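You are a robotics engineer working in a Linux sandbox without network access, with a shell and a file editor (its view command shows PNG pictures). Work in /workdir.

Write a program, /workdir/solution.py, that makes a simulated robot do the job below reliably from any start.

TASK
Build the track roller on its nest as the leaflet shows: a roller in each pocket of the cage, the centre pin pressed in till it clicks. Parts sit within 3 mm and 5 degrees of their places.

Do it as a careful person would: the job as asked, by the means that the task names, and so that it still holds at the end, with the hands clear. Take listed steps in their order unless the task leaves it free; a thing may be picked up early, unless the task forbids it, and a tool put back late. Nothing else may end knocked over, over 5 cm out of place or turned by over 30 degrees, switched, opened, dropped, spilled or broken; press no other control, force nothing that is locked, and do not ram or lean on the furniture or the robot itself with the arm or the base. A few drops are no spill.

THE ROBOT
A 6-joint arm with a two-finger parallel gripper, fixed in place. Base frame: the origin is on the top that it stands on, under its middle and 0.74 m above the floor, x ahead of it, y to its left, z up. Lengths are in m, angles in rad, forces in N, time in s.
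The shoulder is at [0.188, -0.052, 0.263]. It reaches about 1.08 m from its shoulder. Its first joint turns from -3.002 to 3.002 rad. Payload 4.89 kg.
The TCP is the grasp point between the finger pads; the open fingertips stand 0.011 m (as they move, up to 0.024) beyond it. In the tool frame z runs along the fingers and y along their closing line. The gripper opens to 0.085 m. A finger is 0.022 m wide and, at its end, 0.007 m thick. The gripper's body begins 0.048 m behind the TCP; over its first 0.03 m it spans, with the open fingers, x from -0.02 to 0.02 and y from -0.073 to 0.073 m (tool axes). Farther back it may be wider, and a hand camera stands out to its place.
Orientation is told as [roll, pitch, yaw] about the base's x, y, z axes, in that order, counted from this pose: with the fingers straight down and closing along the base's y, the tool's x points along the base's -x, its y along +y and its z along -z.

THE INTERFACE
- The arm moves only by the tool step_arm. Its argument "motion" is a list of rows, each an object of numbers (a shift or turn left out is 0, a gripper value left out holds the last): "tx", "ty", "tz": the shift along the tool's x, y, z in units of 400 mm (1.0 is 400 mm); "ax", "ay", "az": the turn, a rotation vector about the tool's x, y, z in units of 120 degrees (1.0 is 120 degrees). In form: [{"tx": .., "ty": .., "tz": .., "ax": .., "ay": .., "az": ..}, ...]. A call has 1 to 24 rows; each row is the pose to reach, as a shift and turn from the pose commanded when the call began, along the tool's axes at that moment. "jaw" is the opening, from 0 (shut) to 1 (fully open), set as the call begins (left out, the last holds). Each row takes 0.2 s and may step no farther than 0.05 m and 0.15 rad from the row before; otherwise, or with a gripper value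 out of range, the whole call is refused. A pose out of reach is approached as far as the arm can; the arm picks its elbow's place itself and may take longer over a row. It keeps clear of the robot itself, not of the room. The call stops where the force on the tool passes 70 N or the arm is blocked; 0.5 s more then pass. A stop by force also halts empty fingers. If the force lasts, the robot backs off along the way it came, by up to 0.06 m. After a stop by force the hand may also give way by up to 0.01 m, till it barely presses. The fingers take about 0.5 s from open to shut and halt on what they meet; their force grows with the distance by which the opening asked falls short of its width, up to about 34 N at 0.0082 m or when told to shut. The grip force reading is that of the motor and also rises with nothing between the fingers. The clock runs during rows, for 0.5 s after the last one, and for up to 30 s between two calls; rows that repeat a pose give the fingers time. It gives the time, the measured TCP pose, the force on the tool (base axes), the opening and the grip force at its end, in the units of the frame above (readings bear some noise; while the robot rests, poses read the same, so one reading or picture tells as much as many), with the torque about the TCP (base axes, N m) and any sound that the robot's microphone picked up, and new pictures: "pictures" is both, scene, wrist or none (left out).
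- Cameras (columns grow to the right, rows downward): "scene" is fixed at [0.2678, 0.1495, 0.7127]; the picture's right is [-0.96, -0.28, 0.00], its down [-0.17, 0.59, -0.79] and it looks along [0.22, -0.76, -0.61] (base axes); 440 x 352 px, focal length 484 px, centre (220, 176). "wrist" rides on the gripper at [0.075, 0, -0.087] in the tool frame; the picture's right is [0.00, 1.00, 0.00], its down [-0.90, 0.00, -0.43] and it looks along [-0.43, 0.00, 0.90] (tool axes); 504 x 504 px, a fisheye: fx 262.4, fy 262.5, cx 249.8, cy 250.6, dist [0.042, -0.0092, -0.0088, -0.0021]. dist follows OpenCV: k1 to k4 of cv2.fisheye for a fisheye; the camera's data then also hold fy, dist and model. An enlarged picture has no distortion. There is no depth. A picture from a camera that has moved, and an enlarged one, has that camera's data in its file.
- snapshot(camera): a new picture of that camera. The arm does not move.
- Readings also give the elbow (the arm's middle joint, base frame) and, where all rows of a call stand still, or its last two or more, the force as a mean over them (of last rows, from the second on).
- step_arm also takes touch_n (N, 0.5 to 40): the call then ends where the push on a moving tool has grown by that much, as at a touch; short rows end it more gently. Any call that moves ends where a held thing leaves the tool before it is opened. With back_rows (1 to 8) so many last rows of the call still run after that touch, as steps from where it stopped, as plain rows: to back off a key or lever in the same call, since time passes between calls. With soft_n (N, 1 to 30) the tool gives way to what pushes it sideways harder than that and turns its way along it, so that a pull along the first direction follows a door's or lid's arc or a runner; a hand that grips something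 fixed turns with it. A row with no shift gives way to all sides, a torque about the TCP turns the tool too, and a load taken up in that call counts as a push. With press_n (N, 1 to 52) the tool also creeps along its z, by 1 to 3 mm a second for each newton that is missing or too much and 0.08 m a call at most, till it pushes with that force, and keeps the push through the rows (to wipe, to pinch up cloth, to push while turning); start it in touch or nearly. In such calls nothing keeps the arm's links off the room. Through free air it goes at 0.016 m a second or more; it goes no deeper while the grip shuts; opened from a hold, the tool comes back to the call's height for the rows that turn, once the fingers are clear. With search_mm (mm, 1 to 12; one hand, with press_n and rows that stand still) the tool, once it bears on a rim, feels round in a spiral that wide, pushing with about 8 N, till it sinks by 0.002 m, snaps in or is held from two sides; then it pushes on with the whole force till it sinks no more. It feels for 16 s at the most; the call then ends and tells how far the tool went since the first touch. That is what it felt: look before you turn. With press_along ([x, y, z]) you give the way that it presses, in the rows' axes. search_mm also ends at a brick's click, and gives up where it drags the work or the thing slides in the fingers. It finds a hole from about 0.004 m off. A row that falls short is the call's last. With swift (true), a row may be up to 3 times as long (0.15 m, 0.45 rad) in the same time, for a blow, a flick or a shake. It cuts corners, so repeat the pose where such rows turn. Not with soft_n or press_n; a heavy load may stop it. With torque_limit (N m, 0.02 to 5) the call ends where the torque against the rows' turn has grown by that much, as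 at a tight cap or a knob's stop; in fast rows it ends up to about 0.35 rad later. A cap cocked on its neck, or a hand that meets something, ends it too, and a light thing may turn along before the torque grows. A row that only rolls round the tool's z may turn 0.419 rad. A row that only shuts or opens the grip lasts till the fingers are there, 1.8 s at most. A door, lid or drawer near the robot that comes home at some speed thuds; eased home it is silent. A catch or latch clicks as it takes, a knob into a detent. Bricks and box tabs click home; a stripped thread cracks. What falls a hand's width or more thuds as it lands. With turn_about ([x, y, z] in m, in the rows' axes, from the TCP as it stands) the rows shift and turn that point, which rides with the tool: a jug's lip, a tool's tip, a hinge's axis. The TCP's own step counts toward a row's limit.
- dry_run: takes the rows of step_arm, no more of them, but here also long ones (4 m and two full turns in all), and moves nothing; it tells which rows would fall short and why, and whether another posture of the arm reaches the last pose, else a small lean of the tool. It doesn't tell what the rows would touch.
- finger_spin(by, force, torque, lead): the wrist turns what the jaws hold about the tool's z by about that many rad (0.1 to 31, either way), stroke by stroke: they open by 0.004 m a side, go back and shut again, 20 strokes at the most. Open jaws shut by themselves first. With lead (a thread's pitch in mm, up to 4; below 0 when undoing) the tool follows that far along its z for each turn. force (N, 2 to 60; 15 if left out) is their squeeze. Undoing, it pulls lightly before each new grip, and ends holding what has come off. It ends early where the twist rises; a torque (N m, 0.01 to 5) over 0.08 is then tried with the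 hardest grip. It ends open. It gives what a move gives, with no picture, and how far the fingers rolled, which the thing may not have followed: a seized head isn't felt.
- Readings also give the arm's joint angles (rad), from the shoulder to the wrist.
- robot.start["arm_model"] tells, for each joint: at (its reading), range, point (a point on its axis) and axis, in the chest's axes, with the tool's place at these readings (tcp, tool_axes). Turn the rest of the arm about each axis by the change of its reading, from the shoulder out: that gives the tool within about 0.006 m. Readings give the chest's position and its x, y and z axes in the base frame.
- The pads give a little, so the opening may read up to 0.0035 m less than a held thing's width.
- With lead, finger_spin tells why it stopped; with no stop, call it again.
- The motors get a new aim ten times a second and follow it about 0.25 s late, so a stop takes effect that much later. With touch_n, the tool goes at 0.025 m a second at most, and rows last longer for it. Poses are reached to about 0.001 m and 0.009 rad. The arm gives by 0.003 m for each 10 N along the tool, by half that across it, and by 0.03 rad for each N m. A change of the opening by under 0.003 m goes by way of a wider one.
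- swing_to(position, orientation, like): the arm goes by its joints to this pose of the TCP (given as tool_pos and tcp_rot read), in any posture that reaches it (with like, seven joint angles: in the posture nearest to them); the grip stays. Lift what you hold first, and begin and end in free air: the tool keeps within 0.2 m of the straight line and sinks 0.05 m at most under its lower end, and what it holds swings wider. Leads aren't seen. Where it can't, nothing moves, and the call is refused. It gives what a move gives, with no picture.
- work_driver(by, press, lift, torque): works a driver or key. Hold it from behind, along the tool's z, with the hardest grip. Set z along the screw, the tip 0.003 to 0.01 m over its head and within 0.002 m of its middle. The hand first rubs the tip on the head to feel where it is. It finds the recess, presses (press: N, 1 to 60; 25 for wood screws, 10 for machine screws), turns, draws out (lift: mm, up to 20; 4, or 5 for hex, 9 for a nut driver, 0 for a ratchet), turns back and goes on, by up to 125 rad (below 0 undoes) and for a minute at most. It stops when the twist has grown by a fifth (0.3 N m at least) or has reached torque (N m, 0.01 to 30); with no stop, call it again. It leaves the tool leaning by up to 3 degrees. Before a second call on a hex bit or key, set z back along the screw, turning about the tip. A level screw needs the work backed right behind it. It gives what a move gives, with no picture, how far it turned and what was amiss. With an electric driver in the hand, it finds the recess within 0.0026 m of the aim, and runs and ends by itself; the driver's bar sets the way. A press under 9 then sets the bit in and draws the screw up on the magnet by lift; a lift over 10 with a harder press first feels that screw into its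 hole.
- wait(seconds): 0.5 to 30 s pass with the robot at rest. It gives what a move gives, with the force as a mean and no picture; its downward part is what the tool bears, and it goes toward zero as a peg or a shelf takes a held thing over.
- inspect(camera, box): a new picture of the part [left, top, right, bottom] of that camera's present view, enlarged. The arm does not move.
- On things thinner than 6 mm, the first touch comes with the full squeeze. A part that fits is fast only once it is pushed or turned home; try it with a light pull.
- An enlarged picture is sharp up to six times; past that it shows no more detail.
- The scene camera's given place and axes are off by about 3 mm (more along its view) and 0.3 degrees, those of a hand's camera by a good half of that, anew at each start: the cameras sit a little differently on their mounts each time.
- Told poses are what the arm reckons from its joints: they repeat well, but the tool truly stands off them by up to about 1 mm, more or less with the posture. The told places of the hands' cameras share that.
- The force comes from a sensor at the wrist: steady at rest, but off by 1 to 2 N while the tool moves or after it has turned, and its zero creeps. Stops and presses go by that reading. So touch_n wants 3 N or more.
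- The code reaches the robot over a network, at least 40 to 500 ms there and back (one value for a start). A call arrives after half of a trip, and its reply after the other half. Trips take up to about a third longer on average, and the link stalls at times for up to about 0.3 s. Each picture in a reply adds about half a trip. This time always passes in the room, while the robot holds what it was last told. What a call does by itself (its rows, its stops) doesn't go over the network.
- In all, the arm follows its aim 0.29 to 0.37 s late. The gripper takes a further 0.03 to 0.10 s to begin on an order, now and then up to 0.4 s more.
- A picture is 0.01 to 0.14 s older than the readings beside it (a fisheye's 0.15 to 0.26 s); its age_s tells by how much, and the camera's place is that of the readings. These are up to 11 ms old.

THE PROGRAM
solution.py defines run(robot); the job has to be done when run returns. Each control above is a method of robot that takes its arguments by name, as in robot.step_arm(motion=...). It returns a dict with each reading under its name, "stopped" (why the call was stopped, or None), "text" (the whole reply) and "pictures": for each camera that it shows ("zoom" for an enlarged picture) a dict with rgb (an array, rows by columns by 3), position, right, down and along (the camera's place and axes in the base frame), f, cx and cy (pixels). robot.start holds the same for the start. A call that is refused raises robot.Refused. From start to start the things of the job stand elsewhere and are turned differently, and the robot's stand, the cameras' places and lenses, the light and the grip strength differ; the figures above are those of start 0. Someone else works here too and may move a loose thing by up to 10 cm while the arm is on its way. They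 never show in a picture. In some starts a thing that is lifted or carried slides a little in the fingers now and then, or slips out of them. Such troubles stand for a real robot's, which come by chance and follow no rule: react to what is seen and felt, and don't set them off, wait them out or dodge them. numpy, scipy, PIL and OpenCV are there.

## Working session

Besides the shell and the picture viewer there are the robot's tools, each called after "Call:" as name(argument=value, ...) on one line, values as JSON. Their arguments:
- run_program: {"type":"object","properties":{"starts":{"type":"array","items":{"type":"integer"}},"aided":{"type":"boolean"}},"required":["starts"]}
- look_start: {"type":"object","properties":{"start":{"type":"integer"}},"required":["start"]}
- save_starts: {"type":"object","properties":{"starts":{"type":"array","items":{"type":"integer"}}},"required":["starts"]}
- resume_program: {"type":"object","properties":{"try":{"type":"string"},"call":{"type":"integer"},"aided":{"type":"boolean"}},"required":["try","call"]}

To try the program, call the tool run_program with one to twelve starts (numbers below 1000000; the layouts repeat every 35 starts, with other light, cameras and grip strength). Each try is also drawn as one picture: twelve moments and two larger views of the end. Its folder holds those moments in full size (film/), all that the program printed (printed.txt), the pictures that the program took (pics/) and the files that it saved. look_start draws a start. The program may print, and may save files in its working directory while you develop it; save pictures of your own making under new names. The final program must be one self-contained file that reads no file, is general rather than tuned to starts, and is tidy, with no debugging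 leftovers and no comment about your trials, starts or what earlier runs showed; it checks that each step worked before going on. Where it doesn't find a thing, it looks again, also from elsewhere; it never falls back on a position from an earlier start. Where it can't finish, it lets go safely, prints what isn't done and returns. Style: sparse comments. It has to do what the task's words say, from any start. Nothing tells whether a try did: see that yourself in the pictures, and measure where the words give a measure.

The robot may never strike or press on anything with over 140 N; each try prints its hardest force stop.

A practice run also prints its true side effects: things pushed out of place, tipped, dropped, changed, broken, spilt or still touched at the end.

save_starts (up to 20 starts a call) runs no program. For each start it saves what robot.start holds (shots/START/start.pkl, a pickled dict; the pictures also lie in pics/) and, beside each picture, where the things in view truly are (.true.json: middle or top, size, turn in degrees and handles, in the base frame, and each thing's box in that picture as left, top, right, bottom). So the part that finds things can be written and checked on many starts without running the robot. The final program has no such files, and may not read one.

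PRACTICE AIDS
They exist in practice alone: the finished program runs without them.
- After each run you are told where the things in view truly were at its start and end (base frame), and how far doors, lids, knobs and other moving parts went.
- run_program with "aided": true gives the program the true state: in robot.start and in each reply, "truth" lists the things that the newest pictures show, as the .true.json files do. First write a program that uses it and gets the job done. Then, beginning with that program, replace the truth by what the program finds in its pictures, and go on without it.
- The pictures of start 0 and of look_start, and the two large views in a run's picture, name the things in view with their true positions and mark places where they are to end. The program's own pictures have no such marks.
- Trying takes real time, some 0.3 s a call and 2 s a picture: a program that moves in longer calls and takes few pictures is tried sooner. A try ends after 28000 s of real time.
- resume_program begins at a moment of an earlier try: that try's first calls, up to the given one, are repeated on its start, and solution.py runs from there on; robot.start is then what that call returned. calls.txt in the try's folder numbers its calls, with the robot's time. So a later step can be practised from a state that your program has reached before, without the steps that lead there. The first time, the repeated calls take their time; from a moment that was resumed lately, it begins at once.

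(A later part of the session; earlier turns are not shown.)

```bash
cd /workdir && cat dev/c_bench.py
```

```text
# ---------------------------------------------------------------- the bench

RESTING_TILTS = {ROLLER: (0, 1.0, np.pi / 2), PIN: (0, 1.15, 1.43, 1.7), INNER: (0, 0.35, 0.7, np.pi / 2)}
RED, DARKEST_TOP = (1, 0, 0), {ROLLER: -0.22, PIN: -0.6}


class Bench:
    """Knows where things stand and takes the hand between them."""

    def __init__(self, robot):
        self.robot, self.arm = robot, Arm(robot)
        self.nest = self.leaflet = self.bench_tone = self.ground = None
        self.level = 0.0
        self.loose, self.built, self.phantoms, self.checked = [], [], [], []

    def things(self, but=None):
        return [t for t in [self.nest] + self.built + self.loose if t is not but]

    def missing(self):
        known = [thing.shape for thing in self.things()]
        return [shape for shape in dict.fromkeys(PARTS) if known.count(shape) < PARTS.count(shape)]

    def stack(self):
        return max(thing.top[2] for thing in [self.nest] + self.built)

    def headroom(self):
        """The height up to which a part may reach that is not where it is thought to be."""
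        strays = self.missing() if self.ground and not self.arm.held else []
        return max([self.level + PIN.height] + [self.stack() + shape.height for shape in strays])

    def surplus(self):
        """The least certain part of a kind of which there seem to be too many."""
        known = [thing.shape for thing in self.things()]
        extra = [t for t in self.loose if known.count(t.shape) > PARTS.count(t.shape) > 0
                 and all(apart(t.middle, place) > 3 * MM for place in self.checked)]
        return min(extra, key=lambda thing: thing.quality, default=None)

    def room(self, centres, radii, but=None):
        """The smallest gap between these balls and anything that stands on or behind the bench."""
        wall = self.nest.local(self.leaflet.pos)[1] + 0.19
        gap = min(0.03, (self.leaflet.distance(centres) - radii).min() - 0.008,
                  (wall - self.nest.local(centres)[:, 1] - radii).min())
        for thing in self.things(but):
            near = norm(centres - thing.middle, axis=1) - radii < thing.shape.radius + thing.shape.height / 2 + gap
            if near.any():
                gap = min(gap, (thing.distance(centres[near]) - radii[near]).min())
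        return gap

    def clearance(self, pos, axes, opening, but=None):
        if not self.arm.model.reaches(pos, axes):
            return -1.0
        centres, radii = self.arm.model.spheres(pos, axes, opening)
        over = centres[:, 2] - radii - self.level
        return min(self.room(centres, radii, but), over[radii > 0].min() + 5 * MM) if over.min() > MM else -1.0

    def effort(self, pos, axes):
        """How far the joints have to turn to reach a pose."""
        model = self.arm.model
        return np.abs(model.joints(pos, axes) - model.joints(self.arm.aim, self.arm.aim_axes)).max()

    def plan(self, pos, axes, opening, stride=0.04):
        """Rows for the lowest clear route to a pose, or None."""
        arm, headroom, best = self.arm, self.headroom(), (MM, None)

        def gap(p, a):
            centres, radii = arm.model.spheres(p, a, opening)
            load = arm.load(p, a).surface[::4] if arm.held else [p + a[:, 2] * tip_length(0)]
            centres, radii = np.vstack([centres, load]), np.r_[radii, np.zeros(len(load))]
            return min(self.room(centres, radii), (centres[:, 2] - radii).min() - headroom)

        for height in min(pos[2], arm.aim[2]) + np.r_[np.arange(0, 0.12, 0.01), np.arange(0.12, 0.4, 0.04)]:
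            poses = arm.route(pos, axes, height, stride)
            if poses is None:
                break
            worst = min(gap(p, a) for p, a in poses
                        if p[2] > height - 1e-4 or min(apart(p, pos), apart(p, arm.aim)) > 1e-4)
            if worst > best[0] + MM:
                best = worst, poses + [(pos, axes)]
            if worst > 0.0065:
                break
        return best[1]

    def travel(self, pos, axes, stride=0.04, **options):
        """Goes to a pose, directly or else by way of the open air nearer to the arm's base."""
        arm, opening = self.arm, max(self.arm.opening, options.get("jaw", 0) * FULL_OPENING)
        for end in (arm.aim, pos, None):
            poses = self.plan(pos, axes, opening, stride)
            arrives = poses is not None
            if not arrives and end is not None:
                out = unit(at_height(end - arm.model.shoulder, 0))
                poses = self.plan(at_height(arm.model.shoulder + 0.45 * out, 0.3), attitude(bearing(-out)), opening)
            if poses is None:
                break
            if arm.follow(poses, **options):
                arm.rise(0.02)
                raise Mishap("the arm was stopped on its way")
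            if arrives:
                return
        raise Mishap("there is no clear way for the arm")

    def spots(self, spacing):
        """Places among the parts, where the bench is sure to be, and how far each is from the nearest thing."""
        line = np.arange(-0.45, 0.45, spacing)
        spots = self.nest.world(np.stack(np.meshgrid(line, line, [0.0]), -1).reshape(-1, 3))
        spots = spots[self.ground.find_simplex(spots[:, :2]) >= 0]
        return spots, np.min([t.distance(spots + 5 * MM * UP) for t in self.things() + [self.leaflet]], 0)

    def carry(self, pos, axes):
        """Takes the held part slowly to a pose, over bare bench as far as one bend allows."""
        arm, margin = self.arm, self.arm.held.shape.radius + 0.008
        bends = np.vstack([(arm.aim + pos) / 2, self.spots(0.025)[0]])
        cost = np.r_[0, np.full(len(bends) - 1, 0.03)]
        for end in (arm.aim, pos):
            path = np.linspace(end, bends, 24)[1:].reshape(-1, 3) * [1, 1, 0] + (self.level + 5 * MM) * UP
            hazard = 1 + 4 * np.any([t.distance(path) < margin for t in self.things()], 0)
            hazard += 10 * (apart(path, self.nest.pos) < OUTER.radius + margin)
            cost += hazard.reshape(23, -1).mean(0) * apart(bends, end)
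        bend = at_height(bends[cost.argmin()], pos[2])
        halfway = arm.model.chain((arm.model.joints(pos, axes) + arm.model.joints(arm.aim, arm.aim_axes)) / 2)[5]
        if cost.argmin() and self.clearance(bend, halfway, arm.opening) > 0.008:
            self.travel(bend, halfway, 0.02)
        self.travel(pos, axes, 0.02)

    def vantage(self, point, distance, yaw, slant):
        """A clear pose from which the camera looks at a point, as nearly as it can `slant` off the plumb line."""
        arm, options = self.arm, []
        for lean, angle in sorted(product(np.arange(0, 0.9, 0.2), np.arange(-0.2, 0.7, 0.2)),
                                  key=lambda pair: abs(abs(pair[1] - pair[0]) - slant) + 0.7 * pair[0]):
            for turn in wrap(np.arange(24) * TURN / 24):
                axes = attitude(turn + (bearing(arm.aim_axes[:, 0]) if yaw is None else yaw), lean)
                pos = point - distance * axes @ [-np.sin(angle), 0, np.cos(angle)] - axes @ arm.camera
                pos[2] = max(pos[2], self.headroom() + 0.007 + tip_length(0))
                if arm.model.reaches(pos + 0.02 * UP, axes) and arm.model.reaches(pos, axes):
                    options.append((self.effort(pos, axes) if yaw is None else abs(turn), pos, axes))
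            for _, pos, axes in sorted(options, key=lambda option: option[0]):
                if self.clearance(pos, axes, FULL_OPENING) > 0.008:
                    return pos, axes
            options.clear()
        raise Mishap("there is no place to look from")

    def look_at(self, point, radius, yaw=None, slant=0.0):
        self.travel(*self.vantage(point, max(0.15, 1.85 * radius), yaw, slant), jaw=1.0)
        return self.arm.zoom(point, radius)

    def looks_right(self, view, thing):
        """Whether a thing is in view and on this bench, and no shadow, bore or piece of brass."""
        crown = at_height(thing.middle, thing.surface[:, 2].max())
        spot, rim = crown + circle(2.5 * MM), crown + circle(thing.shape.radius + 0.007)
        if view.tone(spot, RED) - view.tone(rim, RED) < DARKEST_TOP.get(thing.shape, -np.inf):
            return False
        if thing.shape is ROLLER and view.tone(spot) > 0.4:
            return False
        ground = np.vstack([thing.pos + circle(thing.shape.radius + gap) for gap in (0.01, 0.02, 0.03, 0.04)])
        return view.shows(thing) and view.tone(ground) < self.bench_tone + 0.5

    def rest(self, view, thing, supports=()):
        """Lets a thing sink along the line of sight till it lies on the bench or on one of the supports."""
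        ray = (view.pos - thing.middle) / (view.pos - thing.middle)[2]
        thing = thing.moved((self.level - thing.surface[:, 2].min()) * ray)
        lift = max([t.surface[:, 2].max() - self.level for t in supports], default=0.0)
        for step in (4 * MM, 0.7 * MM):
            while lift > 0 and not any(thing.moved((lift - step) * ray).overlaps(t, 0.4 * MM, True) for t in supports):
                lift -= step
        return thing.moved(max(lift, 0) * ray)

    def refit(self, view, guess):
        """Fits a thing that may lie aslant, or on something else."""
        near = [t for t in self.things() if apart(t.middle, guess.middle) < t.shape.radius + guess.shape.size]
        fits = []
        for supports in ([], near) if near else ([],):
            thing = guess
            for span in (3 * MM, 1.5 * MM, MM):
                thing = refine(view, self.rest(view, thing, supports), span, turns=thing.axes.T[:2])
            fits.append(thing)
            if guess.tilt < 0.01:
                fits.append(refine(view, self.rest(view, guess, supports), 3 * MM))
        return max(fits, key=lambda fit: fit.quality + self.plausible(fit, 3 * MM))

    def stands(self, thing):
        return thing.tilt < 0.01 and thing.pos[2] < self.level + MM

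    def observe(self, view, centre, span):
        """Brings the map of loose things up to date around a point."""
        found = []
        for thing in self.loose:
            if apart(thing.middle, centre) < span and view.shows(thing):
                thing = refine(view, thing, 2 * MM)
            if thing.quality > (0.5 if self.stands(thing) else thing.shape.chance):
                found.append(thing)
        for shape in [*dict.fromkeys(PARTS), RACK, BLOCK]:
            turns = np.arange(6) * shape.period / 6 if shape is CAGE else (0.0,)
            for guess in scan(view, Thing(shape, at_height(centre, self.level), self.nest.axes), span, turns):
                thing = refine(view, guess, 1.5 * MM)
                if thing.quality > max(0.53, shape.chance + 0.08) and self.looks_right(view, thing):
                    found.append(thing)
        self.loose = []
        for thing in sorted(found, key=lambda t: -t.evidence):
            if self.plausible(thing):
                self.loose.append(thing)

    def plausible(self, thing, depth=MM):
        tried = sum(t.shape is thing.shape and norm(t.middle - thing.middle) < 5 * MM and abs(t.tilt - thing.tilt) < 0.3
                    for t in self.phantoms)
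        return tried < 2 and not any(thing.overlaps(other, depth) for other in self.things() + [self.leaflet])

    def spot_fallen(self, view, shape, centre, span, *seeds):
        """Fits, best first, of a part that lies on its side, aslant or on something else to unexplained edges."""
        view.ignore(self.things())
        view.blank(self.leaflet.surface)
        places = [(at_height(centre, self.level + 5 * MM), span)]
        if apart(centre, self.nest.pos) < span + 0.035:
            places += [(at_height(self.nest.pos, self.stack() - depth), 0.035) for depth in (0.0, 0.01)]
        guesses = []
        for (place, reach), tilt in product(places, RESTING_TILTS.get(shape, (0, 0.2, 0.4, 0.6))):
            for way in np.linspace(0, TURN, int(28 * np.sin(tilt)) + 1, endpoint=False):
                for spin in np.arange(4) * TURN / 32 if shape is CAGE else (0.0,):
                    guess = Thing(shape, place, rot(heading(way) * tilt) @ rot_z(spin))
                    guess = guess.moved(place - at_height(guess.middle, guess.surface[:, 2].min()))
                    guesses.append(search(view, guess, reach, MM + shape.size / 22))
        fits = [self.refit(view, guess) for guess in [*seeds, *sorted(guesses, key=lambda t: -t.quality)[:24]]]
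        fits = [t for t in fits if t.quality > shape.chance and self.looks_right(view, t) and self.plausible(t, 3 * MM)]
        note("fallen", shape.name, span, *[x for t in sorted(fits, key=lambda t: -t.evidence)[:2] for x in (t.middle, t.tilt, t.quality)])
        return sorted(fits, key=lambda t: -t.evidence)

    def examine(self, guess):
        """Measures, from aside and from above, a part that does not simply stand on the bench."""
        side, top = (self.look_at(guess.middle, guess.shape.radius + 0.045, slant=slant) for slant in (0.6, 0.0))
        seeds = self.spot_fallen(top, guess.shape, guess.middle, 0.015, guess)[:3] + [guess]
        fits = []
        for thing in seeds + [seeds[0].upright()] * bool(seeds[0].tilt < 0.5):
            thing = refine(side, thing, 0.012, [unit(top.pos - thing.middle)])
            for span in (3 * MM, 1.5 * MM):
                thing = refine([side, top], thing, span, SPACE, thing.axes.T[:2])
            if thing.tilt < 1.2 * MM / thing.shape.radius:
                thing = thing.upright()
            if thing.surface[:, 2].min() < self.level + 3 * MM:
                thing = self.rest(top, thing)
            thing = refine(top, thing)
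            thing.quality = (thing.quality + refine(side, thing, others=self.things()).quality) / 2
            thing.quality *= self.looks_right(top, thing) and self.plausible(thing, 3 * MM)
            fits.append(thing)
        note("examine", guess.shape.name, *[x for t in fits for x in (t.middle, "%.2f %.2f" % (t.tilt, t.quality))])
        return max(fits, key=lambda fit: fit.quality)

    def look_around(self, point, radius, yaw=None):
        view = self.look_at(point, radius, yaw)
        self.observe(view, point, radius)
        return view

    def survey(self):
        for x, y in ((-0.24, -0.12), (0, -0.12), (0.26, -0.12), (0.26, 0.08), (0, 0.08), (-0.24, 0.08)):
            with suppress(Mishap):
                self.look_around(self.nest.world(np.array([x, y, 0])), 0.17)
        feet = self.leaflet.world(np.array([[-0.15, 0, 0], [0.15, 0, 0]]))
        self.ground = Delaunay(np.vstack([feet] + [thing.surface[::20] for thing in self.things()])[:, :2])
        note(" ".join("%s %.2f" % (t.shape.name[:3], t.quality) for t in self.loose))

    def seek(self, hint):
        """Looks for what is missing, first near the hint and then ever farther from it."""
        grid = np.stack(np.meshgrid(np.arange(-0.31, 0.43, 0.14), np.arange(-0.2, 0.3, 0.14), [0.0]), -1)
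        grid = self.nest.world(grid.reshape(-1, 3))
        hint, doubtful = at_height(hint, self.level), []
        for point, radius in [(hint, 0.13)] + [(p, 0.11) for p in grid[np.argsort(apart(grid, hint))]]:
            with suppress(Mishap):
                view = self.look_around(point, radius)
                for shape in self.missing():
                    for fit in map(self.examine, self.spot_fallen(view, shape, point, radius)[:1]):
                        if fit.quality > shape.chance + 0.1:
                            self.loose.append(fit)
                        elif fit.quality > shape.chance and apart(fit.middle, hint) < 0.13:
                            doubtful.append(fit)
            if not self.missing():
                return
        doubtful = [thing for thing in doubtful if thing.shape in self.missing()]
        if not doubtful:
            raise GiveUp("cannot find the " + " or the ".join(shape.name for shape in self.missing()))
        self.loose.append(max(doubtful, key=lambda thing: thing.quality - thing.shape.chance))

    def find_nest(self):
        arm = self.arm
        for attempt in range(3):
            scene = View(self.robot.snapshot(camera="scene")["pictures"]["scene"])
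            for hint in nest_hints(scene if attempt != 1 else arm.look()):
                out = at_height(hint - arm.model.shoulder, 0)
                pos = at_height(arm.model.shoulder + unit(out) * np.clip(norm(out) - 0.05, 0.4, 0.7), 0.33)
                arm.follow(arm.route(pos, attitude(bearing(-out)), 0.36), jaw=1.0)
                arm.move(arm.aim)
                nest = locate(arm.zoom(hint, 0.11), Thing(NEST, at_height(hint, 0)), 0.035)
                if nest.quality > 0.45:
                    return nest
        raise GiveUp("the nest is not in sight")

    def find_leaflet(self):
        """Finds the leaflet behind either long side of the nest and turns the nest's y toward it."""
        views = [self.arm.look(), View(self.robot.snapshot(camera="scene")["pictures"]["scene"])]
        found = []
        for nest in (self.nest, self.nest.moved(turn=rot_z(np.pi))):
            guess = Thing(LEAFLET, nest.world(np.array([0, 0.2, 0])), nest.axes)
            for view in views:
                leaflet = search(view, guess, 0.16, 0.008, np.arange(-0.44, 0.45, 0.04))
                leaflet = search(view, leaflet, 0.012, 0.003, np.arange(-0.03, 0.031, 0.01))
                found.append((sum(search(v, leaflet, 0.008, 0.004).quality for v in views), leaflet, nest))
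        _, self.leaflet, self.nest = max(found, key=lambda f: f[0])

    def measure_nest(self):
        """Finds the nest's exact place and the hand camera's mount from views all round."""
        arm = self.arm
        for home in bearing(arm.model.shoulder - self.nest.pos) - np.array([0.2, 0.45, -0.05]):
            views, nests = [], []
            for turn, height in ((0, 0.17), (-2.2, 0.085), (-0.7, 0.085), (0.7, 0.085), (2.2, 0.085)):
                axes = attitude(home + turn)
                self.travel(self.nest.pos + height * UP - 0.01 * axes[:, 0], axes)
                views.append(arm.zoom(self.nest.middle, 0.065))
                nests.append(refine(views[-1], locate(views[-1], self.nest, 0.01, False), 3 * MM, SPACE))
            mount, nest, misfit = calibrate(views, nests)
            note("calibration", mount[:3] * 1e3, nest.pos, misfit, [round(n.quality, 2) for n in nests])
            if misfit < 1.2:
                break
        else:
            raise GiveUp("the views of the nest do not agree")
        arm.camera, arm.camera_axes = arm.camera + arm.camera_axes @ mount[:3], arm.camera_axes @ rot(mount[3:])
        around = nest.pos + circle(0.06, 60)
        self.nest, self.bench_tone = nest, views[0].tone(around[~nest.hides(around, views[0].pos, 2 * MM)])

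    def touch_nest(self):
        """Takes the heights from a touch on the nest's top."""
        arm, axes = self.arm, attitude(bearing(self.arm.model.shoulder - self.nest.pos) + 0.8)
        self.travel(self.nest.top + (tip_length(0) + 0.012) * UP, axes, jaw=0.0)
        if not arm.feel(arm.aim[2] - 0.022):
            raise GiveUp("the nest is not where it was seen")
        rise = arm.pos[2] - tip_length(0) - self.nest.top[2]
        note("rise", rise)
        self.nest = self.nest.moved(rise * UP)
        self.level = self.nest.pos[2]
        arm.camera[2] -= rise
        arm.move(arm.aim + 0.03 * UP)
```

```bash
cd /workdir && cat dev/d_job.py
```

```text
# ---------------------------------------------------------------- the job

PAD = 11 * MM
TIP_GAP = 2 * MM
SPARE_OPENING = 8 * MM
LEAN_BACK, LEAN_OUT = -0.6, 0.96
GRIP_DEPTH = {ROLLER: 9 * MM, INNER: 7 * MM, OUTER: 14 * MM, PIN: 8 * MM}


def standing_lean(axis):
    """The lean of the tool that stands a part up, given the part's axis in the tool frame."""
    return np.arctan2(axis[0], -axis[2])


def facing(part, axes):
    """A part whose ends are alike, with the end nearer to the hand as its top."""
    if part.shape in (ROLLER, INNER, OUTER, FLAT) and part.axes[:, 2] @ axes[:, 2] > 0:
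        return part.moved(turn=rot(part.axes[:, 0] * np.pi))
    return part


def pockets(cage):
    return cage.world(circle(PITCH * MM, 8) + CAGE_FLOOR * UP)


class Job(Bench):
    """Handles the parts and builds them up on the nest."""

    def __init__(self, robot):
        super().__init__(robot)
        self.offered, self.hint, self.shaken = None, None, False

    def best_grasp(self, part, options):
        """The cheapest of these (cost, pos, axes) at which the hand has room."""
        model, best = self.arm.model, (np.inf, None)
        for cost, pos, axes in sorted(options, key=lambda option: option[0]):
            farther = pos + 0.012 * unit(pos - model.shoulder)
            if cost < best[0] and model.reaches(farther, axes) and model.reaches(pos + 0.08 * UP, axes):
                gap = self.clearance(pos, axes, np.ptp(part.surface @ axes[:, 1]) + SPARE_OPENING, but=part)
                if gap > MM:
                    cost += 0.04 * self.effort(pos, axes) + 40 * max(0.012 - gap, 0)
                    best = min(best, (cost, (pos, axes)), key=lambda option: option[0])
        return best[1]

    def straight_grasp(self, part, depth=8 * MM, offset=0.0):
        """Fingers down on the top `depth` of a standing part, which is to sit `offset` off the pads' middle."""
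        if part.tilt > 0.01:
            return None
        tips = part.pos + max(part.shape.height - depth, TIP_GAP) * UP
        yaws = part.yaw + (np.arange(8) + 0.5) * TURN / 8 if part.shape is CAGE else np.arange(36) * TURN / 36
        point = np.array([offset, 0, tip_length(2 * part.shape.radius)])
        return self.best_grasp(part, [(0.0, tips - axes @ point, axes) for axes in map(attitude, yaws)])

    def leaning_grasp(self, part):
        """A grasp on a far, hemmed-in or fallen part from which it can be stood up elsewhere."""
        shape, options = part.shape, []
        if part.tilt > 0.01:
            yaws = bearing(part.axes[:, 2]) + np.array([0, np.pi])
        else:
            yaws = part.yaw + np.arange(0, TURN, TURN / 16 if shape is CAGE else TURN / 32)
        for yaw, lean in product(yaws, np.arange(-0.72, 1.15, 0.08)):
            axes = attitude(yaw, lean)
            end = facing(part, axes)
            final = standing_lean(end.axes[:, 2] @ axes)
            between_posts = shape is CAGE and abs(wrap(yaw - part.yaw, CAGE.period)) < 0.2
            for x in np.array([-8, -6, -3, 0, 3, 6, 8]) * MM if LEAN_BACK < final < LEAN_OUT else ():
                rise = max(shape.height - 10 * MM, TIP_GAP + PAD * abs(np.sin(final)) + x * np.sin(final))
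                cost = abs(lean) + abs(final) + 100 * (rise - shape.height + 10 * MM) + 10 * abs(x) + 0.5 * between_posts
                if shape.height - rise > 4 * MM:
                    options.append((cost, end.world(rise * UP) - axes @ [x, 0, tip_length(2 * shape.radius)], axes))
        return self.best_grasp(part, options)

    def shifting_grasp(self, part):
        """Any grasp on a lying part, to lay it where there is room to stand it up."""
        options, low, high = [], part.surface[:, 2].min() + TIP_GAP, part.surface[:, 2].max() - 5 * MM
        for turn, lean in product(np.arange(32) * TURN / 32, np.arange(0, 1.15, 0.08)) if part.tilt > 0.6 else ():
            axes = attitude(bearing(part.axes[:, 2]) + turn, lean)
            x, by_ends = -8 * MM * min(1, 2 * lean), abs(np.cos(turn)) < 0.1
            for z in np.arange(low, high if by_ends else part.middle[2], 3 * MM):
                tips = at_height(part.middle, z + (PAD + x) * np.sin(lean))
                cost = lean + 2 * np.sin(2 * turn) ** 2 + 0.3 * abs(np.sin(turn)) + 20 * (z - low)
                reach = tip_length(min(np.ptp(part.surface @ axes[:, 1]), 2 * part.shape.radius))
                options.append((cost, tips - axes @ [x, 0, reach], axes))
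        return self.best_grasp(part, options)

    def find(self, part):
        """Looks closely at a part just before it is taken."""
        self.hint = part.middle
        self.checked.append(part.middle)
        if self.stands(part):
            grasp = self.straight_grasp(part)
            self.look_around(part.middle, part.shape.radius + 0.045, grasp and bearing(grasp[1][:, 0]))
        else:
            self.loose.remove(part)
            fit = self.examine(part)
            self.loose += [fit] * bool(fit.quality > part.shape.chance)
        self.loose = [thing for thing in self.loose if thing is not part]
        for thing in self.loose:
            if thing.shape is part.shape and apart(thing.middle, part.middle) < 0.01:
                return thing
        self.phantoms.append(part)
        raise Mishap(f"the {part.shape.name} is not where it was")

    def close_up(self, part):
        return self.arm.zoom(part.middle, 1.2 * part.shape.size)

    def take(self, part, pos, axes):
        arm, width = self.arm, np.ptp(part.surface @ axes[:, 1])
        hover = np.ptp(part.surface[:, 2]) + 0.02
        self.travel(pos + hover * UP, axes, jaw=float((width + SPARE_OPENING) / FULL_OPENING))
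        if arm.feel(pos[2], 5 * MM):
            if arm.pos[2] > pos[2] + 2 * MM:
                self.phantoms.append(part)
                arm.rise_clear()
                raise Mishap(f"the fingers met something beside the {part.shape.name}")
            arm.rise(2 * MM)
        arm.move(arm.aim, rest=2, jaw=0.0)
        self.loose.remove(part)
        if not 1.1 * part.shape.radius < arm.opening < width + 2 * MM:
            self.phantoms.append(part)
            arm.release()
            raise Mishap(f"the grip missed the {part.shape.name}")
        arm.hold(facing(part, axes).moved(axes[:, 1] * ((arm.pos - part.middle) @ axes[:, 1])))

    def put_down(self):
        """Stands the held part on a bare spot in easy reach, or lays it so that it can be stood up from there."""
        arm, shape = self.arm, self.arm.held.shape
        lean = standing_lean(arm.held.axes[:, 2])
        stands = LEAN_BACK - 0.05 < lean < LEAN_OUT + 0.05 and abs(arm.held.axes[1, 2]) < 0.1
        lean = lean if stands else standing_lean(arm.aim_axes[2])
        spots, gaps = self.spots(0.015)
        order = np.argsort(apart(spots, arm.pos) - 5 * np.minimum(gaps - shape.radius, 0.05))
        for spot in spots[order][gaps[order] > shape.radius + 0.01]:
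            out = at_height(spot - arm.model.shoulder, 0)
            if not arm.model.reaches(spot + 0.04 * unit(out) + 0.03 * UP, attitude(bearing(-out))):
                continue
            for turn in sorted(wrap(np.arange(24) * TURN / 24), key=abs):
                axes = attitude(bearing(arm.aim_axes[:, 0]) + turn, lean)
                part = arm.load(np.zeros(3), axes)
                pos = spot - at_height(part.middle, part.surface[:, 2].min())
                part = Thing(shape, spot, rot_z(part.yaw)) if stands else part.moved(pos)
                if self.clearance(pos, axes, arm.opening + 0.012) > 0.006 and (stands or self.leaning_grasp(part)):
                    self.carry(pos + SAFE_HEIGHT * UP, axes)
                    if not arm.feel(pos[2] + 3 * MM, 5 * MM):
                        arm.feel(pos[2] - 5 * MM, 0.6 * MM, 4)
                    note("put down", stands, lean, bool(arm.stopped), (arm.pos - pos) * 1e3)
                    part.quality = 1.0
                    self.loose.append(part)
                    return arm.release()
        raise GiveUp(f"there is no room to put down the {shape.name}")

    def rearrange(self, part):
        part = self.find(part)
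        grasp = self.leaning_grasp(part) or self.shifting_grasp(part)
        if grasp is None:
            raise Mishap(f"there is no way to take the {part.shape.name}")
        note("rearrange", part.shape.name, part.middle, part.tilt, part.quality, standing_lean(grasp[1][2]))
        self.take(part, *grasp)
        self.put_down()

    def fetch(self, target, depth, offset):
        """Takes a part for this target and measures it in the fingers; False if one first had to be moved."""
        arm, side = self.arm, target.pos + 4 * (target.pos - self.nest.pos)
        parts = sorted((t for t in self.loose if t.shape is target.shape), key=lambda t: apart(t.pos, side))
        part = next((t for t in parts if self.straight_grasp(t, depth, offset)), None)
        if part is None:
            crowd = sorted((t for t in self.loose if t.shape in PARTS), key=lambda t: apart(t.pos, parts[0].pos))
            part = next((t for t in crowd[:3] if self.leaning_grasp(t) or self.shifting_grasp(t)), None)
            if part is None:
                raise GiveUp(f"the {target.shape.name} cannot be reached")
            self.rearrange(part)
            return False
        part = self.find(part)
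        grasp = self.straight_grasp(part, depth, offset)
        if grasp is None:
            return False
        self.take(part, *grasp)
        part = arm.load(arm.pos, arm.axes)
        view, y = self.close_up(part), arm.axes[:, 1]
        seen = refine(view, part, 2 * MM, [y, unit(np.cross(y, part.middle - view.pos))])
        note("took", part.shape.name, arm.opening, (seen.pos - part.pos) @ arm.axes * 1e3, seen.quality)
        if seen.quality < 0.42:
            arm.release()
            raise Mishap(f"the {part.shape.name} sits badly in the fingers")
        arm.hold(seen)
        return True

    def check_grip(self):
        """Measures the held part anew if it has slid; one that slid far has to be taken afresh."""
        arm, part = self.arm, self.arm.load(self.arm.pos, self.arm.axes)
        view = self.close_up(part)
        x, y, ray = arm.axes[:, 0], arm.axes[:, 1], unit(part.middle - view.pos)
        seen = refine(view, part, MM, turns=[y])
        note("grip", (seen.middle - part.middle) @ arm.axes * 1e3, (seen.axes[:, 2] - part.axes[:, 2]) @ x, seen.quality)
        if seen.quality > 0.8 * part.quality and norm(seen.pos - part.pos) < 0.4 * MM:
            return
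        fits = [refine(view, search(view, part.moved(ray * depth, rot(y * pitch)), 0.012, MM), 2 * MM, [x, ray], [y])
                for pitch in np.arange(-0.45, 0.5, 0.15) for depth in (-3 * MM, 0, 3 * MM, 6 * MM)]
        seen = max(fits, key=lambda fit: fit.quality)
        note("SLID", (seen.middle - part.middle) @ arm.axes * 1e3, (seen.axes[:, 2] - part.axes[:, 2]) @ x, seen.quality, seen.middle)
        if seen.quality > 0.42:
            arm.hold(seen)
        if seen.quality < 0.8 * part.quality or seen.tilt > 0.03 or norm(seen.pos - part.pos) > MM:
            raise Mishap(f"the {part.shape.name} slid in the fingers")

    def best_attitude(self, point, yaws):
        poses = [(point + 0.06 * UP, attitude(yaw)) for yaw in yaws]
        poses = [pose for pose in poses if self.clearance(*pose, 0.07) > 0.005]
        if not poses:
            raise GiveUp("there is no room for the hand over the nest")
        return min(poses, key=lambda pose: abs(self.arm.model.joints(*pose)[5]))[1]

    def insert(self, target, axes, rim, floor, slack):
        """Lowers the held part from `rim` over its seat till it is home or the fingertips are just over `floor`."""
        arm = self.arm
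        self.offered, self.hint = target, None
        self.carry(target.pos - axes @ arm.held.pos + (rim + 0.008) * UP, axes)
        for nudge in (0, 0.6 * MM, -0.6 * MM):
            self.check_grip()
            pos = target.pos - axes @ arm.held.pos + nudge * axes[:, 0]
            stop = floor + MM + tip_length(arm.opening)
            arm.settle(pos + (rim + 2 * MM) * UP, axes, arm.held.pos)
            arm.feel(stop if stop > pos[2] + MM else pos[2] - 2 * MM, force=8)
            note("insert", bool(arm.stopped), (arm.load(arm.pos, arm.axes).pos - target.pos) @ axes * 1e3)
            if arm.pos[2] < max(stop, pos[2]) + slack:
                return arm.release()
            arm.rise(pos[2] + rim + 0.008 - arm.aim[2])
        raise Mishap(f"the {target.shape.name} does not go in")

    def next_target(self):
        """The next part of the leaflet, in its place."""
        shape = PARTS[len(self.built)]
        if shape is STEPPED:
            return Thing(shape, self.nest.pos + BOSS_HEIGHT * UP)
        plate = self.built[0]
        if shape is CAGE:
            return Thing(shape, plate.pos + FLAT.height * UP, self.nest.axes)
        cage = self.built[1]
        if shape is ROLLER:
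            return Thing(shape, next(p for p in pockets(cage) if all(apart(p, t.pos) > 5 * MM for t in self.built)))
        if shape is INNER:
            return Thing(shape, at_height((cage.pos + plate.pos) / 2, plate.pos[2] + STEPPED.height))
        if shape is OUTER:
            return Thing(shape, at_height(cage.pos, cage.pos[2]))
        inner = self.built[PARTS.index(INNER)]
        if shape is FLAT:
            return Thing(shape, inner.pos + INNER.height * UP)
        flat = self.built[-1]
        return Thing(shape, at_height((flat.pos + inner.pos) / 2, flat.pos[2] + FLAT.height - SHANK))

    def fit_next(self):
        target, arm = self.next_target(), self.arm
        shape, offset, axes = target.shape, 0.0, None
        depth = GRIP_DEPTH.get(shape, 9 * MM)
        rim = floor = self.stack()
        if shape is CAGE:
            floor = target.pos[2]
        elif shape in (STEPPED, OUTER):
            floor = self.level
        elif shape is ROLLER:
            # The pads are wider than the gap between two rollers: they pass one neighbour by
            # gripping off their middle, but have to stay above two.
            outward = bearing(target.pos - self.built[1].pos)
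            axes = self.best_attitude(target.pos, [outward + np.pi / 2, outward - np.pi / 2])
            beside = [t for t in self.built[2:] if apart(t.pos, target.pos) < 0.02]
            rim = self.built[1].pos[2] + CAGE.height
            if len(beside) == 2:
                depth = 4.8 * MM
            else:
                floor, offset = rim, sum(4 * MM * np.sign((t.pos - target.pos) @ axes[:, 0]) for t in beside)
        if not self.fetch(target, depth, offset):
            return
        if axes is None:
            yaw = target.yaw - bearing(attitude(0) @ arm.held.axes[:, 0])
            axes = self.best_attitude(at_height(target.pos, rim), yaw + np.arange(8) * TURN / 8)
        arm.clicked = False
        self.insert(target, axes, rim - target.pos[2], floor, SHANK / 2 if shape is PIN else 1.3 * MM)

    def push_home(self, target):
        """Presses on a part's top with the fingertips; tells how proud it still stands."""
        arm, shape = self.arm, target.shape
        opening = 2 * shape.radius - 0.01 if shape.radius > 0.02 else 0.0
        pos = target.pos + (shape.height + tip_length(opening)) * UP
        self.travel(pos + 0.025 * UP, arm.aim_axes, jaw=opening / FULL_OPENING)
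        arm.feel(pos[2] - 2 * MM, 1.5 * MM, 6)
        for force in (22, 36, 52) if shape is PIN else (10,):
            arm.move(arm.aim, rest=9, press_n=force)
            arm.aim = at_height(arm.aim, arm.pos[2])
            note("press", force, arm.pos[2] - pos[2], arm.clicked)
            if arm.clicked and arm.pos[2] < pos[2] + 1.5 * MM:
                break
        proud = arm.pos[2] - pos[2]
        arm.rise_clear()
        return proud

    def seated_rollers(self, view):
        """The cage as it sits now and the rollers in its pockets: steel tops, where an empty pocket shows brass."""
        cage = refine(view, self.built[1], 2 * MM, others=self.built[2:])
        cage = cage if cage.quality > 0.5 else self.built[1]
        rollers = [refine(view, Thing(ROLLER, pocket)) for pocket in pockets(cage)]
        face = circle(2.5 * MM)
        note("rollers", np.array([t.quality - 0.25 * view.tone(t.top + face) for t in rollers]), cage.quality, (cage.pos - self.built[1].pos) * 1e3, wrap(cage.yaw - self.nest.yaw, CAGE.period))
        return [cage] + [t for t in rollers if t.quality - 0.25 * view.tone(t.top + face) > 0.57]

    def confirm(self, target, axes):
        """Looks from aside and from above whether the offered part is in its place."""
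        arm, shape, below = self.arm, target.shape, [self.nest] + self.built
        centre = at_height(self.nest.pos, target.top[2])
        self.travel(target.top + 0.06 * UP, axes)
        side = arm.zoom(centre, 0.04)
        top = self.look_at(centre, 0.04)
        fits = [triangulate([side, top], target.moved(proud * MM * UP), 2 * MM, below) for proud in (0, 4, 8, 12)]
        part = max(fits, key=lambda fit: fit.quality - 3 * abs(fit.pos[2] - target.pos[2]))
        note("confirm", shape.name, (part.pos - target.pos) * 1e3, part.quality, wrap(part.yaw - target.yaw))
        if part.quality < 0.5 or apart(part.pos, target.pos) > 2.5 * MM or part.pos[2] < target.pos[2] - 3 * MM:
            return False
        if part.pos[2] > target.pos[2] + 1.5 * MM or shape is PIN and not arm.clicked:
            if self.push_home(target) > 1.5 * MM:
                if shape is PIN:
                    raise Mishap("the centre pin does not go home")
                return False
        count = len(self.built)
        self.built.append(Thing(shape, at_height(part.pos, target.pos[2]), part.axes))
        if shape is ROLLER:
            self.built[1:] = self.seated_rollers(top)
        return len(self.built) > count

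    def awkward(self):
        """A part that has fallen or stands too far out for a straight grasp, and can be moved."""
        for part in self.loose:
            out = at_height(part.pos - self.arm.model.shoulder, 0)
            near = self.arm.model.reaches(part.pos + 0.015 * unit(out) + 0.02 * UP, attitude(bearing(-out)))
            if part.shape in PARTS and not (self.stands(part) and near):
                if self.leaning_grasp(part) or self.shifting_grasp(part):
                    return part
        return None

    def advance(self):
        if self.arm.held:
            self.put_down()
        elif self.offered:
            near = apart(self.arm.aim, self.nest.pos) < 0.03
            if not (near and self.confirm(self.offered, self.arm.aim_axes)):
                self.confirm(self.offered, self.best_attitude(self.offered.top, np.arange(7) * TURN / 7))
            self.offered = None
        elif self.missing():
            self.seek(self.nest.pos if self.hint is None else self.hint)
        elif part := self.surplus():
            self.find(part)
        elif part := self.awkward():
            self.rearrange(part)
        elif self.shaken:
            self.shaken, self.offered = False, self.built.pop() if self.built else None
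        else:
            self.fit_next()

    def build(self):
        self.nest = self.find_nest()
        self.find_leaflet()
        self.measure_nest()
        self.touch_nest()
        self.survey()
        trouble = "too many steps went wrong"
        for _ in range(80):
            if len(self.built) == len(PARTS):
                return
            try:
                self.advance()
            except Mishap as mishap:
                note("MISHAP", mishap)
                trouble = str(mishap)
                if "slipped" in trouble:
                    self.hint = self.arm.pos
                    self.shaken |= apart(self.hint, self.nest.pos) < 0.04
                    self.arm.rise_clear()
        raise GiveUp(trouble)

    def withdraw(self):
        """Lets go of whatever is held, on the bench, and lifts the hand clear."""
        arm = self.arm
        with suppress(Mishap, GiveUp):
            if arm.held:
                self.put_down()
        with suppress(Mishap):
            if arm.held:
                arm.feel(self.level, 3 * MM, 4)
                arm.release()
        arm.move(at_height(arm.aim, max(arm.aim[2], 0.22)))
```

```bash
cd /workdir && cat dev/z_run.py dev/hook.py dev/x4.py dev/x7.py; cat tmp/ed.py tmp/u.py tmp/t12.py tmp/t10.py n.sh tmp/v.py; ls runs; ls runs/015*
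```

```text
def run(robot):
    job = Job(robot)
    try:
        job.build()
        print("The track roller is built and its centre pin is home.")
    except (GiveUp, Mishap, robot.Refused) as trouble:
        left = dict.fromkeys(shape.name for shape in PARTS[len(job.built):])
        print(f"Stopped: {trouble}. Not fitted: {', '.join(left)}.")
    finally:
        job.withdraw()
import pickle, time, inspect, traceback
np.set_printoptions(precision=4, suppress=True, linewidth=200, legacy='1.25')
LOG, NOTES, CLOCK = [], [], [0]
_view, _read = Arm.view, Arm.read
def _logged_view(self, picture):
    v = _view(self, picture)
    p = dict(picture); p['rgb'] = cv2.imencode('.png', picture['rgb'])[1]
    LOG.append(dict(pic=p, pose=self.camera_pose(), pos=self.pos, axes=self.axes, opening=self.opening, map=[[(t.shape.name, t.pos, t.axes) for t in l] for l in (JOB[0].built, JOB[0].loose)] if JOB else None, tag='/'.join(f.function for f in inspect.stack(0)[2:5])))
    return v
def _logged_read(self, reply):
    _read(self, reply); CLOCK[0] = reply['clock']
    if reply['stopped'] and 'as much as was asked' not in reply['stopped']: note('STOP', reply['stopped'], self.pos, self.opening)
    for l in reply['text'].splitlines():
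        if 'sound' in l.lower() or 'heard' in l.lower(): note('SOUND', l)
Arm.view, Arm.read = _logged_view, _logged_read
def _fmt(a):
    if isinstance(a, np.ndarray): return '[' + ' '.join('%.3g' % x if abs(x) < 1 and abs(a).max() < 1.1 and 0 else '%.3f' % x for x in a.ravel()) + ']'
    return '%.4f' % a if isinstance(a, float) else str(a)
def note(*a):
    NOTES.append('%.0f p%d ' % (CLOCK[0], len(LOG) - 1) + ' '.join(_fmt(x) for x in a))
def save_log(**extra):
    pickle.dump((LOG, extra), open('log.pkl', 'wb')); open('notes.txt', 'w').write('\n'.join(NOTES) + '\n')
ROBOT, JOB = [], []
_init = Job.__init__
def _logged_init(self, robot):
    _init(self, robot); JOB.append(self)
Job.__init__ = _logged_init
def tell(name):
    r = ROBOT[0].snapshot(camera='wrist')
    T = r.get('truth') or []
    T = T.get('things', T) if isinstance(T, dict) else T
    c = np.array(r['pictures']['wrist']['position'])
    T = sorted((t for t in T if t['name'].endswith(name)), key=lambda t: norm(c - t['centre']))
    note('TRUTH', [{k: v for k, v in t.items() if k not in ('box', 'name')} for t in T[:2]])
def run(robot):
    b = Job(robot); t0 = time.time(); ROBOT.append(robot)
    try:
        b.build(); print('done', b.arm.clicked)
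    except Exception as e:
        note(traceback.format_exc()); print('FAIL', repr(e))
    try: b.withdraw(); b.arm.look()
    except Exception as e: print(repr(e))
    print(round(time.time() - t0), round(time.process_time()), [n.split(' ', 3)[0] + ' ' + n.split(' ', 3)[3] for n in NOTES if 'MISHAP' in n][:8])
    save_log(nest=(b.nest.pos, b.nest.axes), leaflet=(b.leaflet.pos, b.leaflet.axes))
_carry, _follow = Job.carry, Arm.follow
INJ = dict(at=None, plan={}, n=0)
def _inj_carry(self, pos, axes):
    k = len(self.built)
    if self.offered and k in INJ['plan'] and apart(pos, self.nest.pos) < 0.04:
        INJ['at'] = (pos, INJ['plan'].pop(k))
    try: _carry(self, pos, axes)
    finally: INJ['at'] = None
def _inj_follow(self, poses, **o):
    if INJ['at']:
        goal, d = INJ['at']
        k = next((i for i, p in enumerate(poses) if apart(p[0], goal) <= d and p[0][2] > 0.07), None)
        if k is not None:
            INJ['at'] = None; k = max(k, 1)
            _follow(self, poses[:k]); name, self.held = self.held.shape.name, None
            note('DROP', name, d, self.pos)
            _follow(self, poses[k:k + 3], jaw=float((self.opening + 0.006) / FULL_OPENING))
            raise Mishap(f'the {name} slipped (test {d:.3f})')
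    return _follow(self, poses, **o)
Job.carry, Arm.follow = _inj_carry, _inj_follow
def run(robot):
    rng = np.random.default_rng(int(robot.start['pictures']['scene']['rgb'].sum()))
    for k in rng.choice([0, 0, 1, 1, 2, 4, 6, 8, 9, 10, 10, 11, 11, 12, 12, 13, 13], 4): INJ['plan'][int(k)] = float(rng.choice([0.001, 0.02, 0.04, 0.06, 0.08]))
    b = Job(robot); t0 = time.time(); ROBOT.append(robot)
    try:
        b.build(); print('done', b.arm.clicked)
    except Exception as e:
        note(traceback.format_exc()); print('FAIL', repr(e))
    try: b.withdraw(); b.arm.look()
    except Exception as e: print(repr(e))
    print(round(time.time() - t0), round(time.process_time()), [n.split(' ', 3)[0] + ' ' + n.split(' ', 3)[3] for n in NOTES if 'MISHAP' in n][:8])
    save_log(nest=(b.nest.pos, b.nest.axes), leaflet=(b.leaflet.pos, b.leaflet.axes))
def sub(p,*pairs):
    s=open(p).read()
    for a,b in zip(pairs[::2],pairs[1::2]):
        assert s.count(a)==1,(p,a,s.count(a)); s=s.replace(a,b)
    open(p,'w').write(s)
def cut(p,a,b,new):
    s=open(p).read(); i=s.index(a); j=s.index(b,i+1) if b else len(s); open(p,'w').write(s[:i]+new+s[j:])
A,B,C,D='dev/a_vision.py','dev/b_arm.py','dev/c_bench.py','dev/d_job.py'
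import sys,json,glob,pickle,time; sys.path[:0]=['dev','tmp']
exec(''.join(open(f).read() for f in sorted(glob.glob('dev/[a-d]_*.py'))))
from mo import mont
np.set_printoptions(precision=4,suppress=True,linewidth=200)
def loadpic(f):
    p=json.load(open(f[:-4]+'.json')); p['rgb']=cv2.imread(f)[:,:,::-1].copy(); return p
def draw(view,things,k=1,others=(),text=None):
    im=cv2.resize(view.image[:,:,::-1].astype(np.uint8),None,fx=k,fy=k,interpolation=cv2.INTER_CUBIC)
    for t in things:
        P,_=t.outline(view,[o for o in others if o is not t])
        for u,v in (view.project(t.world(P))+.5)*k-.5: cv2.circle(im,(int(u*16),int(v*16)),14,(0,0,255),-1,cv2.LINE_AA,4)
    cv2.putText(im,text or ' '.join('%.2f'%t.quality for t in things),(3,22),0,.7,(0,255,255),2)
    return im
def truth(i):
    T={}
    for j in (i%35,i%35+35,i%35+70):
      for c in('scene','wrist'):
        try:
          for t in json.load(open(f'shots/{j}/pics/000_{c}.true.json'))['things']:
            if 'centre' in t and 'size' in t and not any(norm(np.subtract(k[1],t['centre']))<.004 for k in T): T[(t['name'],tuple(t['centre']))]=t
        except FileNotFoundError: pass
    return list(T.values())
SH={'bearing roller':ROLLER,'centre pin':PIN,'flat side plate':FLAT,'inner ring':INNER,'outer ring':OUTER,'roller cage':CAGE,'stepped side plate':STEPPED}
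def loadlog(d):
    L,ex=pickle.load(open(d+'/log.pkl','rb')); V=[]
    for l in L:
        p=dict(l['pic']); p['rgb']=cv2.imdecode(p['rgb'],1)
        v=View(p,l.get('pose'),Thing(hand_shape(l['opening']),l['pos'],l['axes'])); v.tag=l['tag']; v.l=l; V.append(v)
    n=Thing(NEST,*ex['nest']); v=next(v for v in V if 'measure_nest' in v.tag); a=n.pos+.06*heading(np.arange(60)*TURN/60); ex['warm']=v.tone(a[~n.hides(a,v.pos,2*MM)])
    return V,ex
def note(*a): print(*[np.round(x,3) if isinstance(x,(float,np.ndarray)) else x for x in a])
ALL={s.name:s for s in PARTS+[RACK,BLOCK]}
def bench(ex,v=None):
    b=Job.__new__(Job); b.nest=Thing(NEST,*ex['nest']); b.leaflet=Thing(LEAFLET,*ex['leaflet']); b.level=b.nest.pos[2]
    b.loose,b.built,b.phantoms=[],[],[]; b.bench_tone=ex.get('warm',0)
    if v is not None and v.l.get('map'): b.built,b.loose=([Thing(ALL[n],p,a,.7) for n,p,a in l] for l in v.l['map'])
    return b
exec(open('tmp/u.py').read()); cv2.setNumThreads(1)
ims=[]
for r,s,k0,ks,sh,p in ((15,32,20,(22,21),STEPPED,(.6,-.52)),(15,22,94,(90,91),FLAT,(.39,-.595)),(15,26,114,(112,113),PIN,(.587,-.469)),(15,28,75,(71,72),INNER,(.7,.14)),(13,1,22,(25,24),OUTER,(.62,-.557)),(13,10,17,(22,18),PIN,(.649,-.523)),(13,8,21,(21,22),ROLLER,(.763,-.37)),(15,28,96,(96,97),INNER,(.371,-.079))):
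    V,ex=loadlog(f'runs/0{r}_start{s}'); b=bench(ex,V[k0]); t0=time.time(); b.loose=[t for t in b.loose if t.shape is not sh or sh is ROLLER]
    g=b.spot_fallen(V[k0],sh,np.r_[p,0],.11)
    if not g: continue
    b.look_at=lambda p,r,slant:V[ks[slant==0]]
    f=b.examine(g[0]); print(time.time()-t0)
    for k in ks:
        v=V[k]; im=draw(v,[f],3); c=(v.project(f.middle)*3).astype(int); h=int(3*1.3*sh.size/v.pixel(f.middle))
        im=im[max(c[1]-h,0):c[1]+h,max(c[0]-h,0):c[0]+h].copy(); cv2.putText(im,'%.2f'%f.quality,(3,25),0,1,(0,255,255),2); ims.append(im)
mont(ims,'tmp/a.png',6,320)
exec(open('tmp/u.py').read()); cv2.setNumThreads(1)
for d in sorted(glob.glob('runs/01[234]_start*'))[int(sys.argv[1])::2]:
    s=int(d.split('start')[1]); V,ex=loadlog(d); b=bench(ex)
    S=[v for v in V if 'look_around' in v.tag][:6]
    for v,(x,y) in zip(S,((-0.24, -0.12), (0, -0.12), (0.26, -0.12), (0.26, 0.08), (0, 0.08), (-0.24, 0.08))): b.observe(v,b.nest.world(np.array([x,y,0])),.17)
    T=[Thing(SH[t['name']],at_height(np.array(t['centre']),0)) for t in truth(s) if t['name'] in SH]
    print(d,len(b.loose),[m.name for m in b.missing()],b.surplus() and (b.surplus().pos,b.surplus().quality),[(u.shape.name,b.nest.local(u.pos)) for u in T if not any(t.shape is u.shape and apart(t.pos,u.pos)<.004 for t in b.loose)])
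#!/bin/bash
# n.sh run start from to
awk -v a=${3:-0} -v b=${4:-99999} '$1+0>=a && $1+0<=b && $2 ~ /^p/' /workdir/runs/$1_start$2/notes.txt | sed 's/ -\?0.000\]/]/g' | cut -c1-200
exec(open('tmp/u.py').read())
ims=[]
for a in sys.argv[3:]:
    r,s,ks=a.split(':'); V,_=loadlog(f'runs/{r}_start{s}')
    ims+=[draw(V[int(k)],[],text=f'{s}:{k}') for k in ks.split(',')]
mont(ims,'tmp/a.png',int(sys.argv[1]),int(sys.argv[2]))
002_start1
004_start4
005_start2
006_start2
007_start0
007_start24
008_start0
008_start16
008_start24
008_start25
008_start30
008_start5
009_start0
009_start24
009_start5
010_start0
010_start16
010_start24
010_start5
011_start0
012_start16
012_start2
012_start25
012_start30
012_start5
012_start9
013_start1
013_start10
013_start3
013_start6
013_start7
013_start8
014_start11
014_start12
014_start13
014_start14
014_start15
014_start17
014_start18
014_start19
014_start20
014_start21
015_start22
015_start23
015_start26
015_start27
015_start28
015_start29
015_start31
015_start32
runs/015_start22:
calls.txt
film
film.png
log.pkl
notes.txt
pics
printed.txt
solution.py

runs/015_start23:
calls.txt
film
film.png
log.pkl
notes.txt
pics
printed.txt
solution.py

runs/015_start26:
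calls.txt
film
film.png
log.pkl
notes.txt
pics
printed.txt
solution.py

runs/015_start27:
calls.txt
film
film.png
log.pkl
notes.txt
pics
printed.txt
solution.py

runs/015_start28:
calls.txt
film
film.png
log.pkl
notes.txt
pics
printed.txt
solution.py

runs/015_start29:
calls.txt
film
film.png
log.pkl
notes.txt
pics
printed.txt
solution.py

runs/015_start31:
calls.txt
film
film.png
log.pkl
notes.txt
pics
printed.txt
solution.py

runs/015_start32:
calls.txt
film
film.png
log.pkl
notes.txt
pics
printed.txt
solution.py
```

```bash
cd /workdir && python3 tmp/v.py 3 480 015:26:114,112,113 015:28:75,71,72
```

```text
(no output)
```

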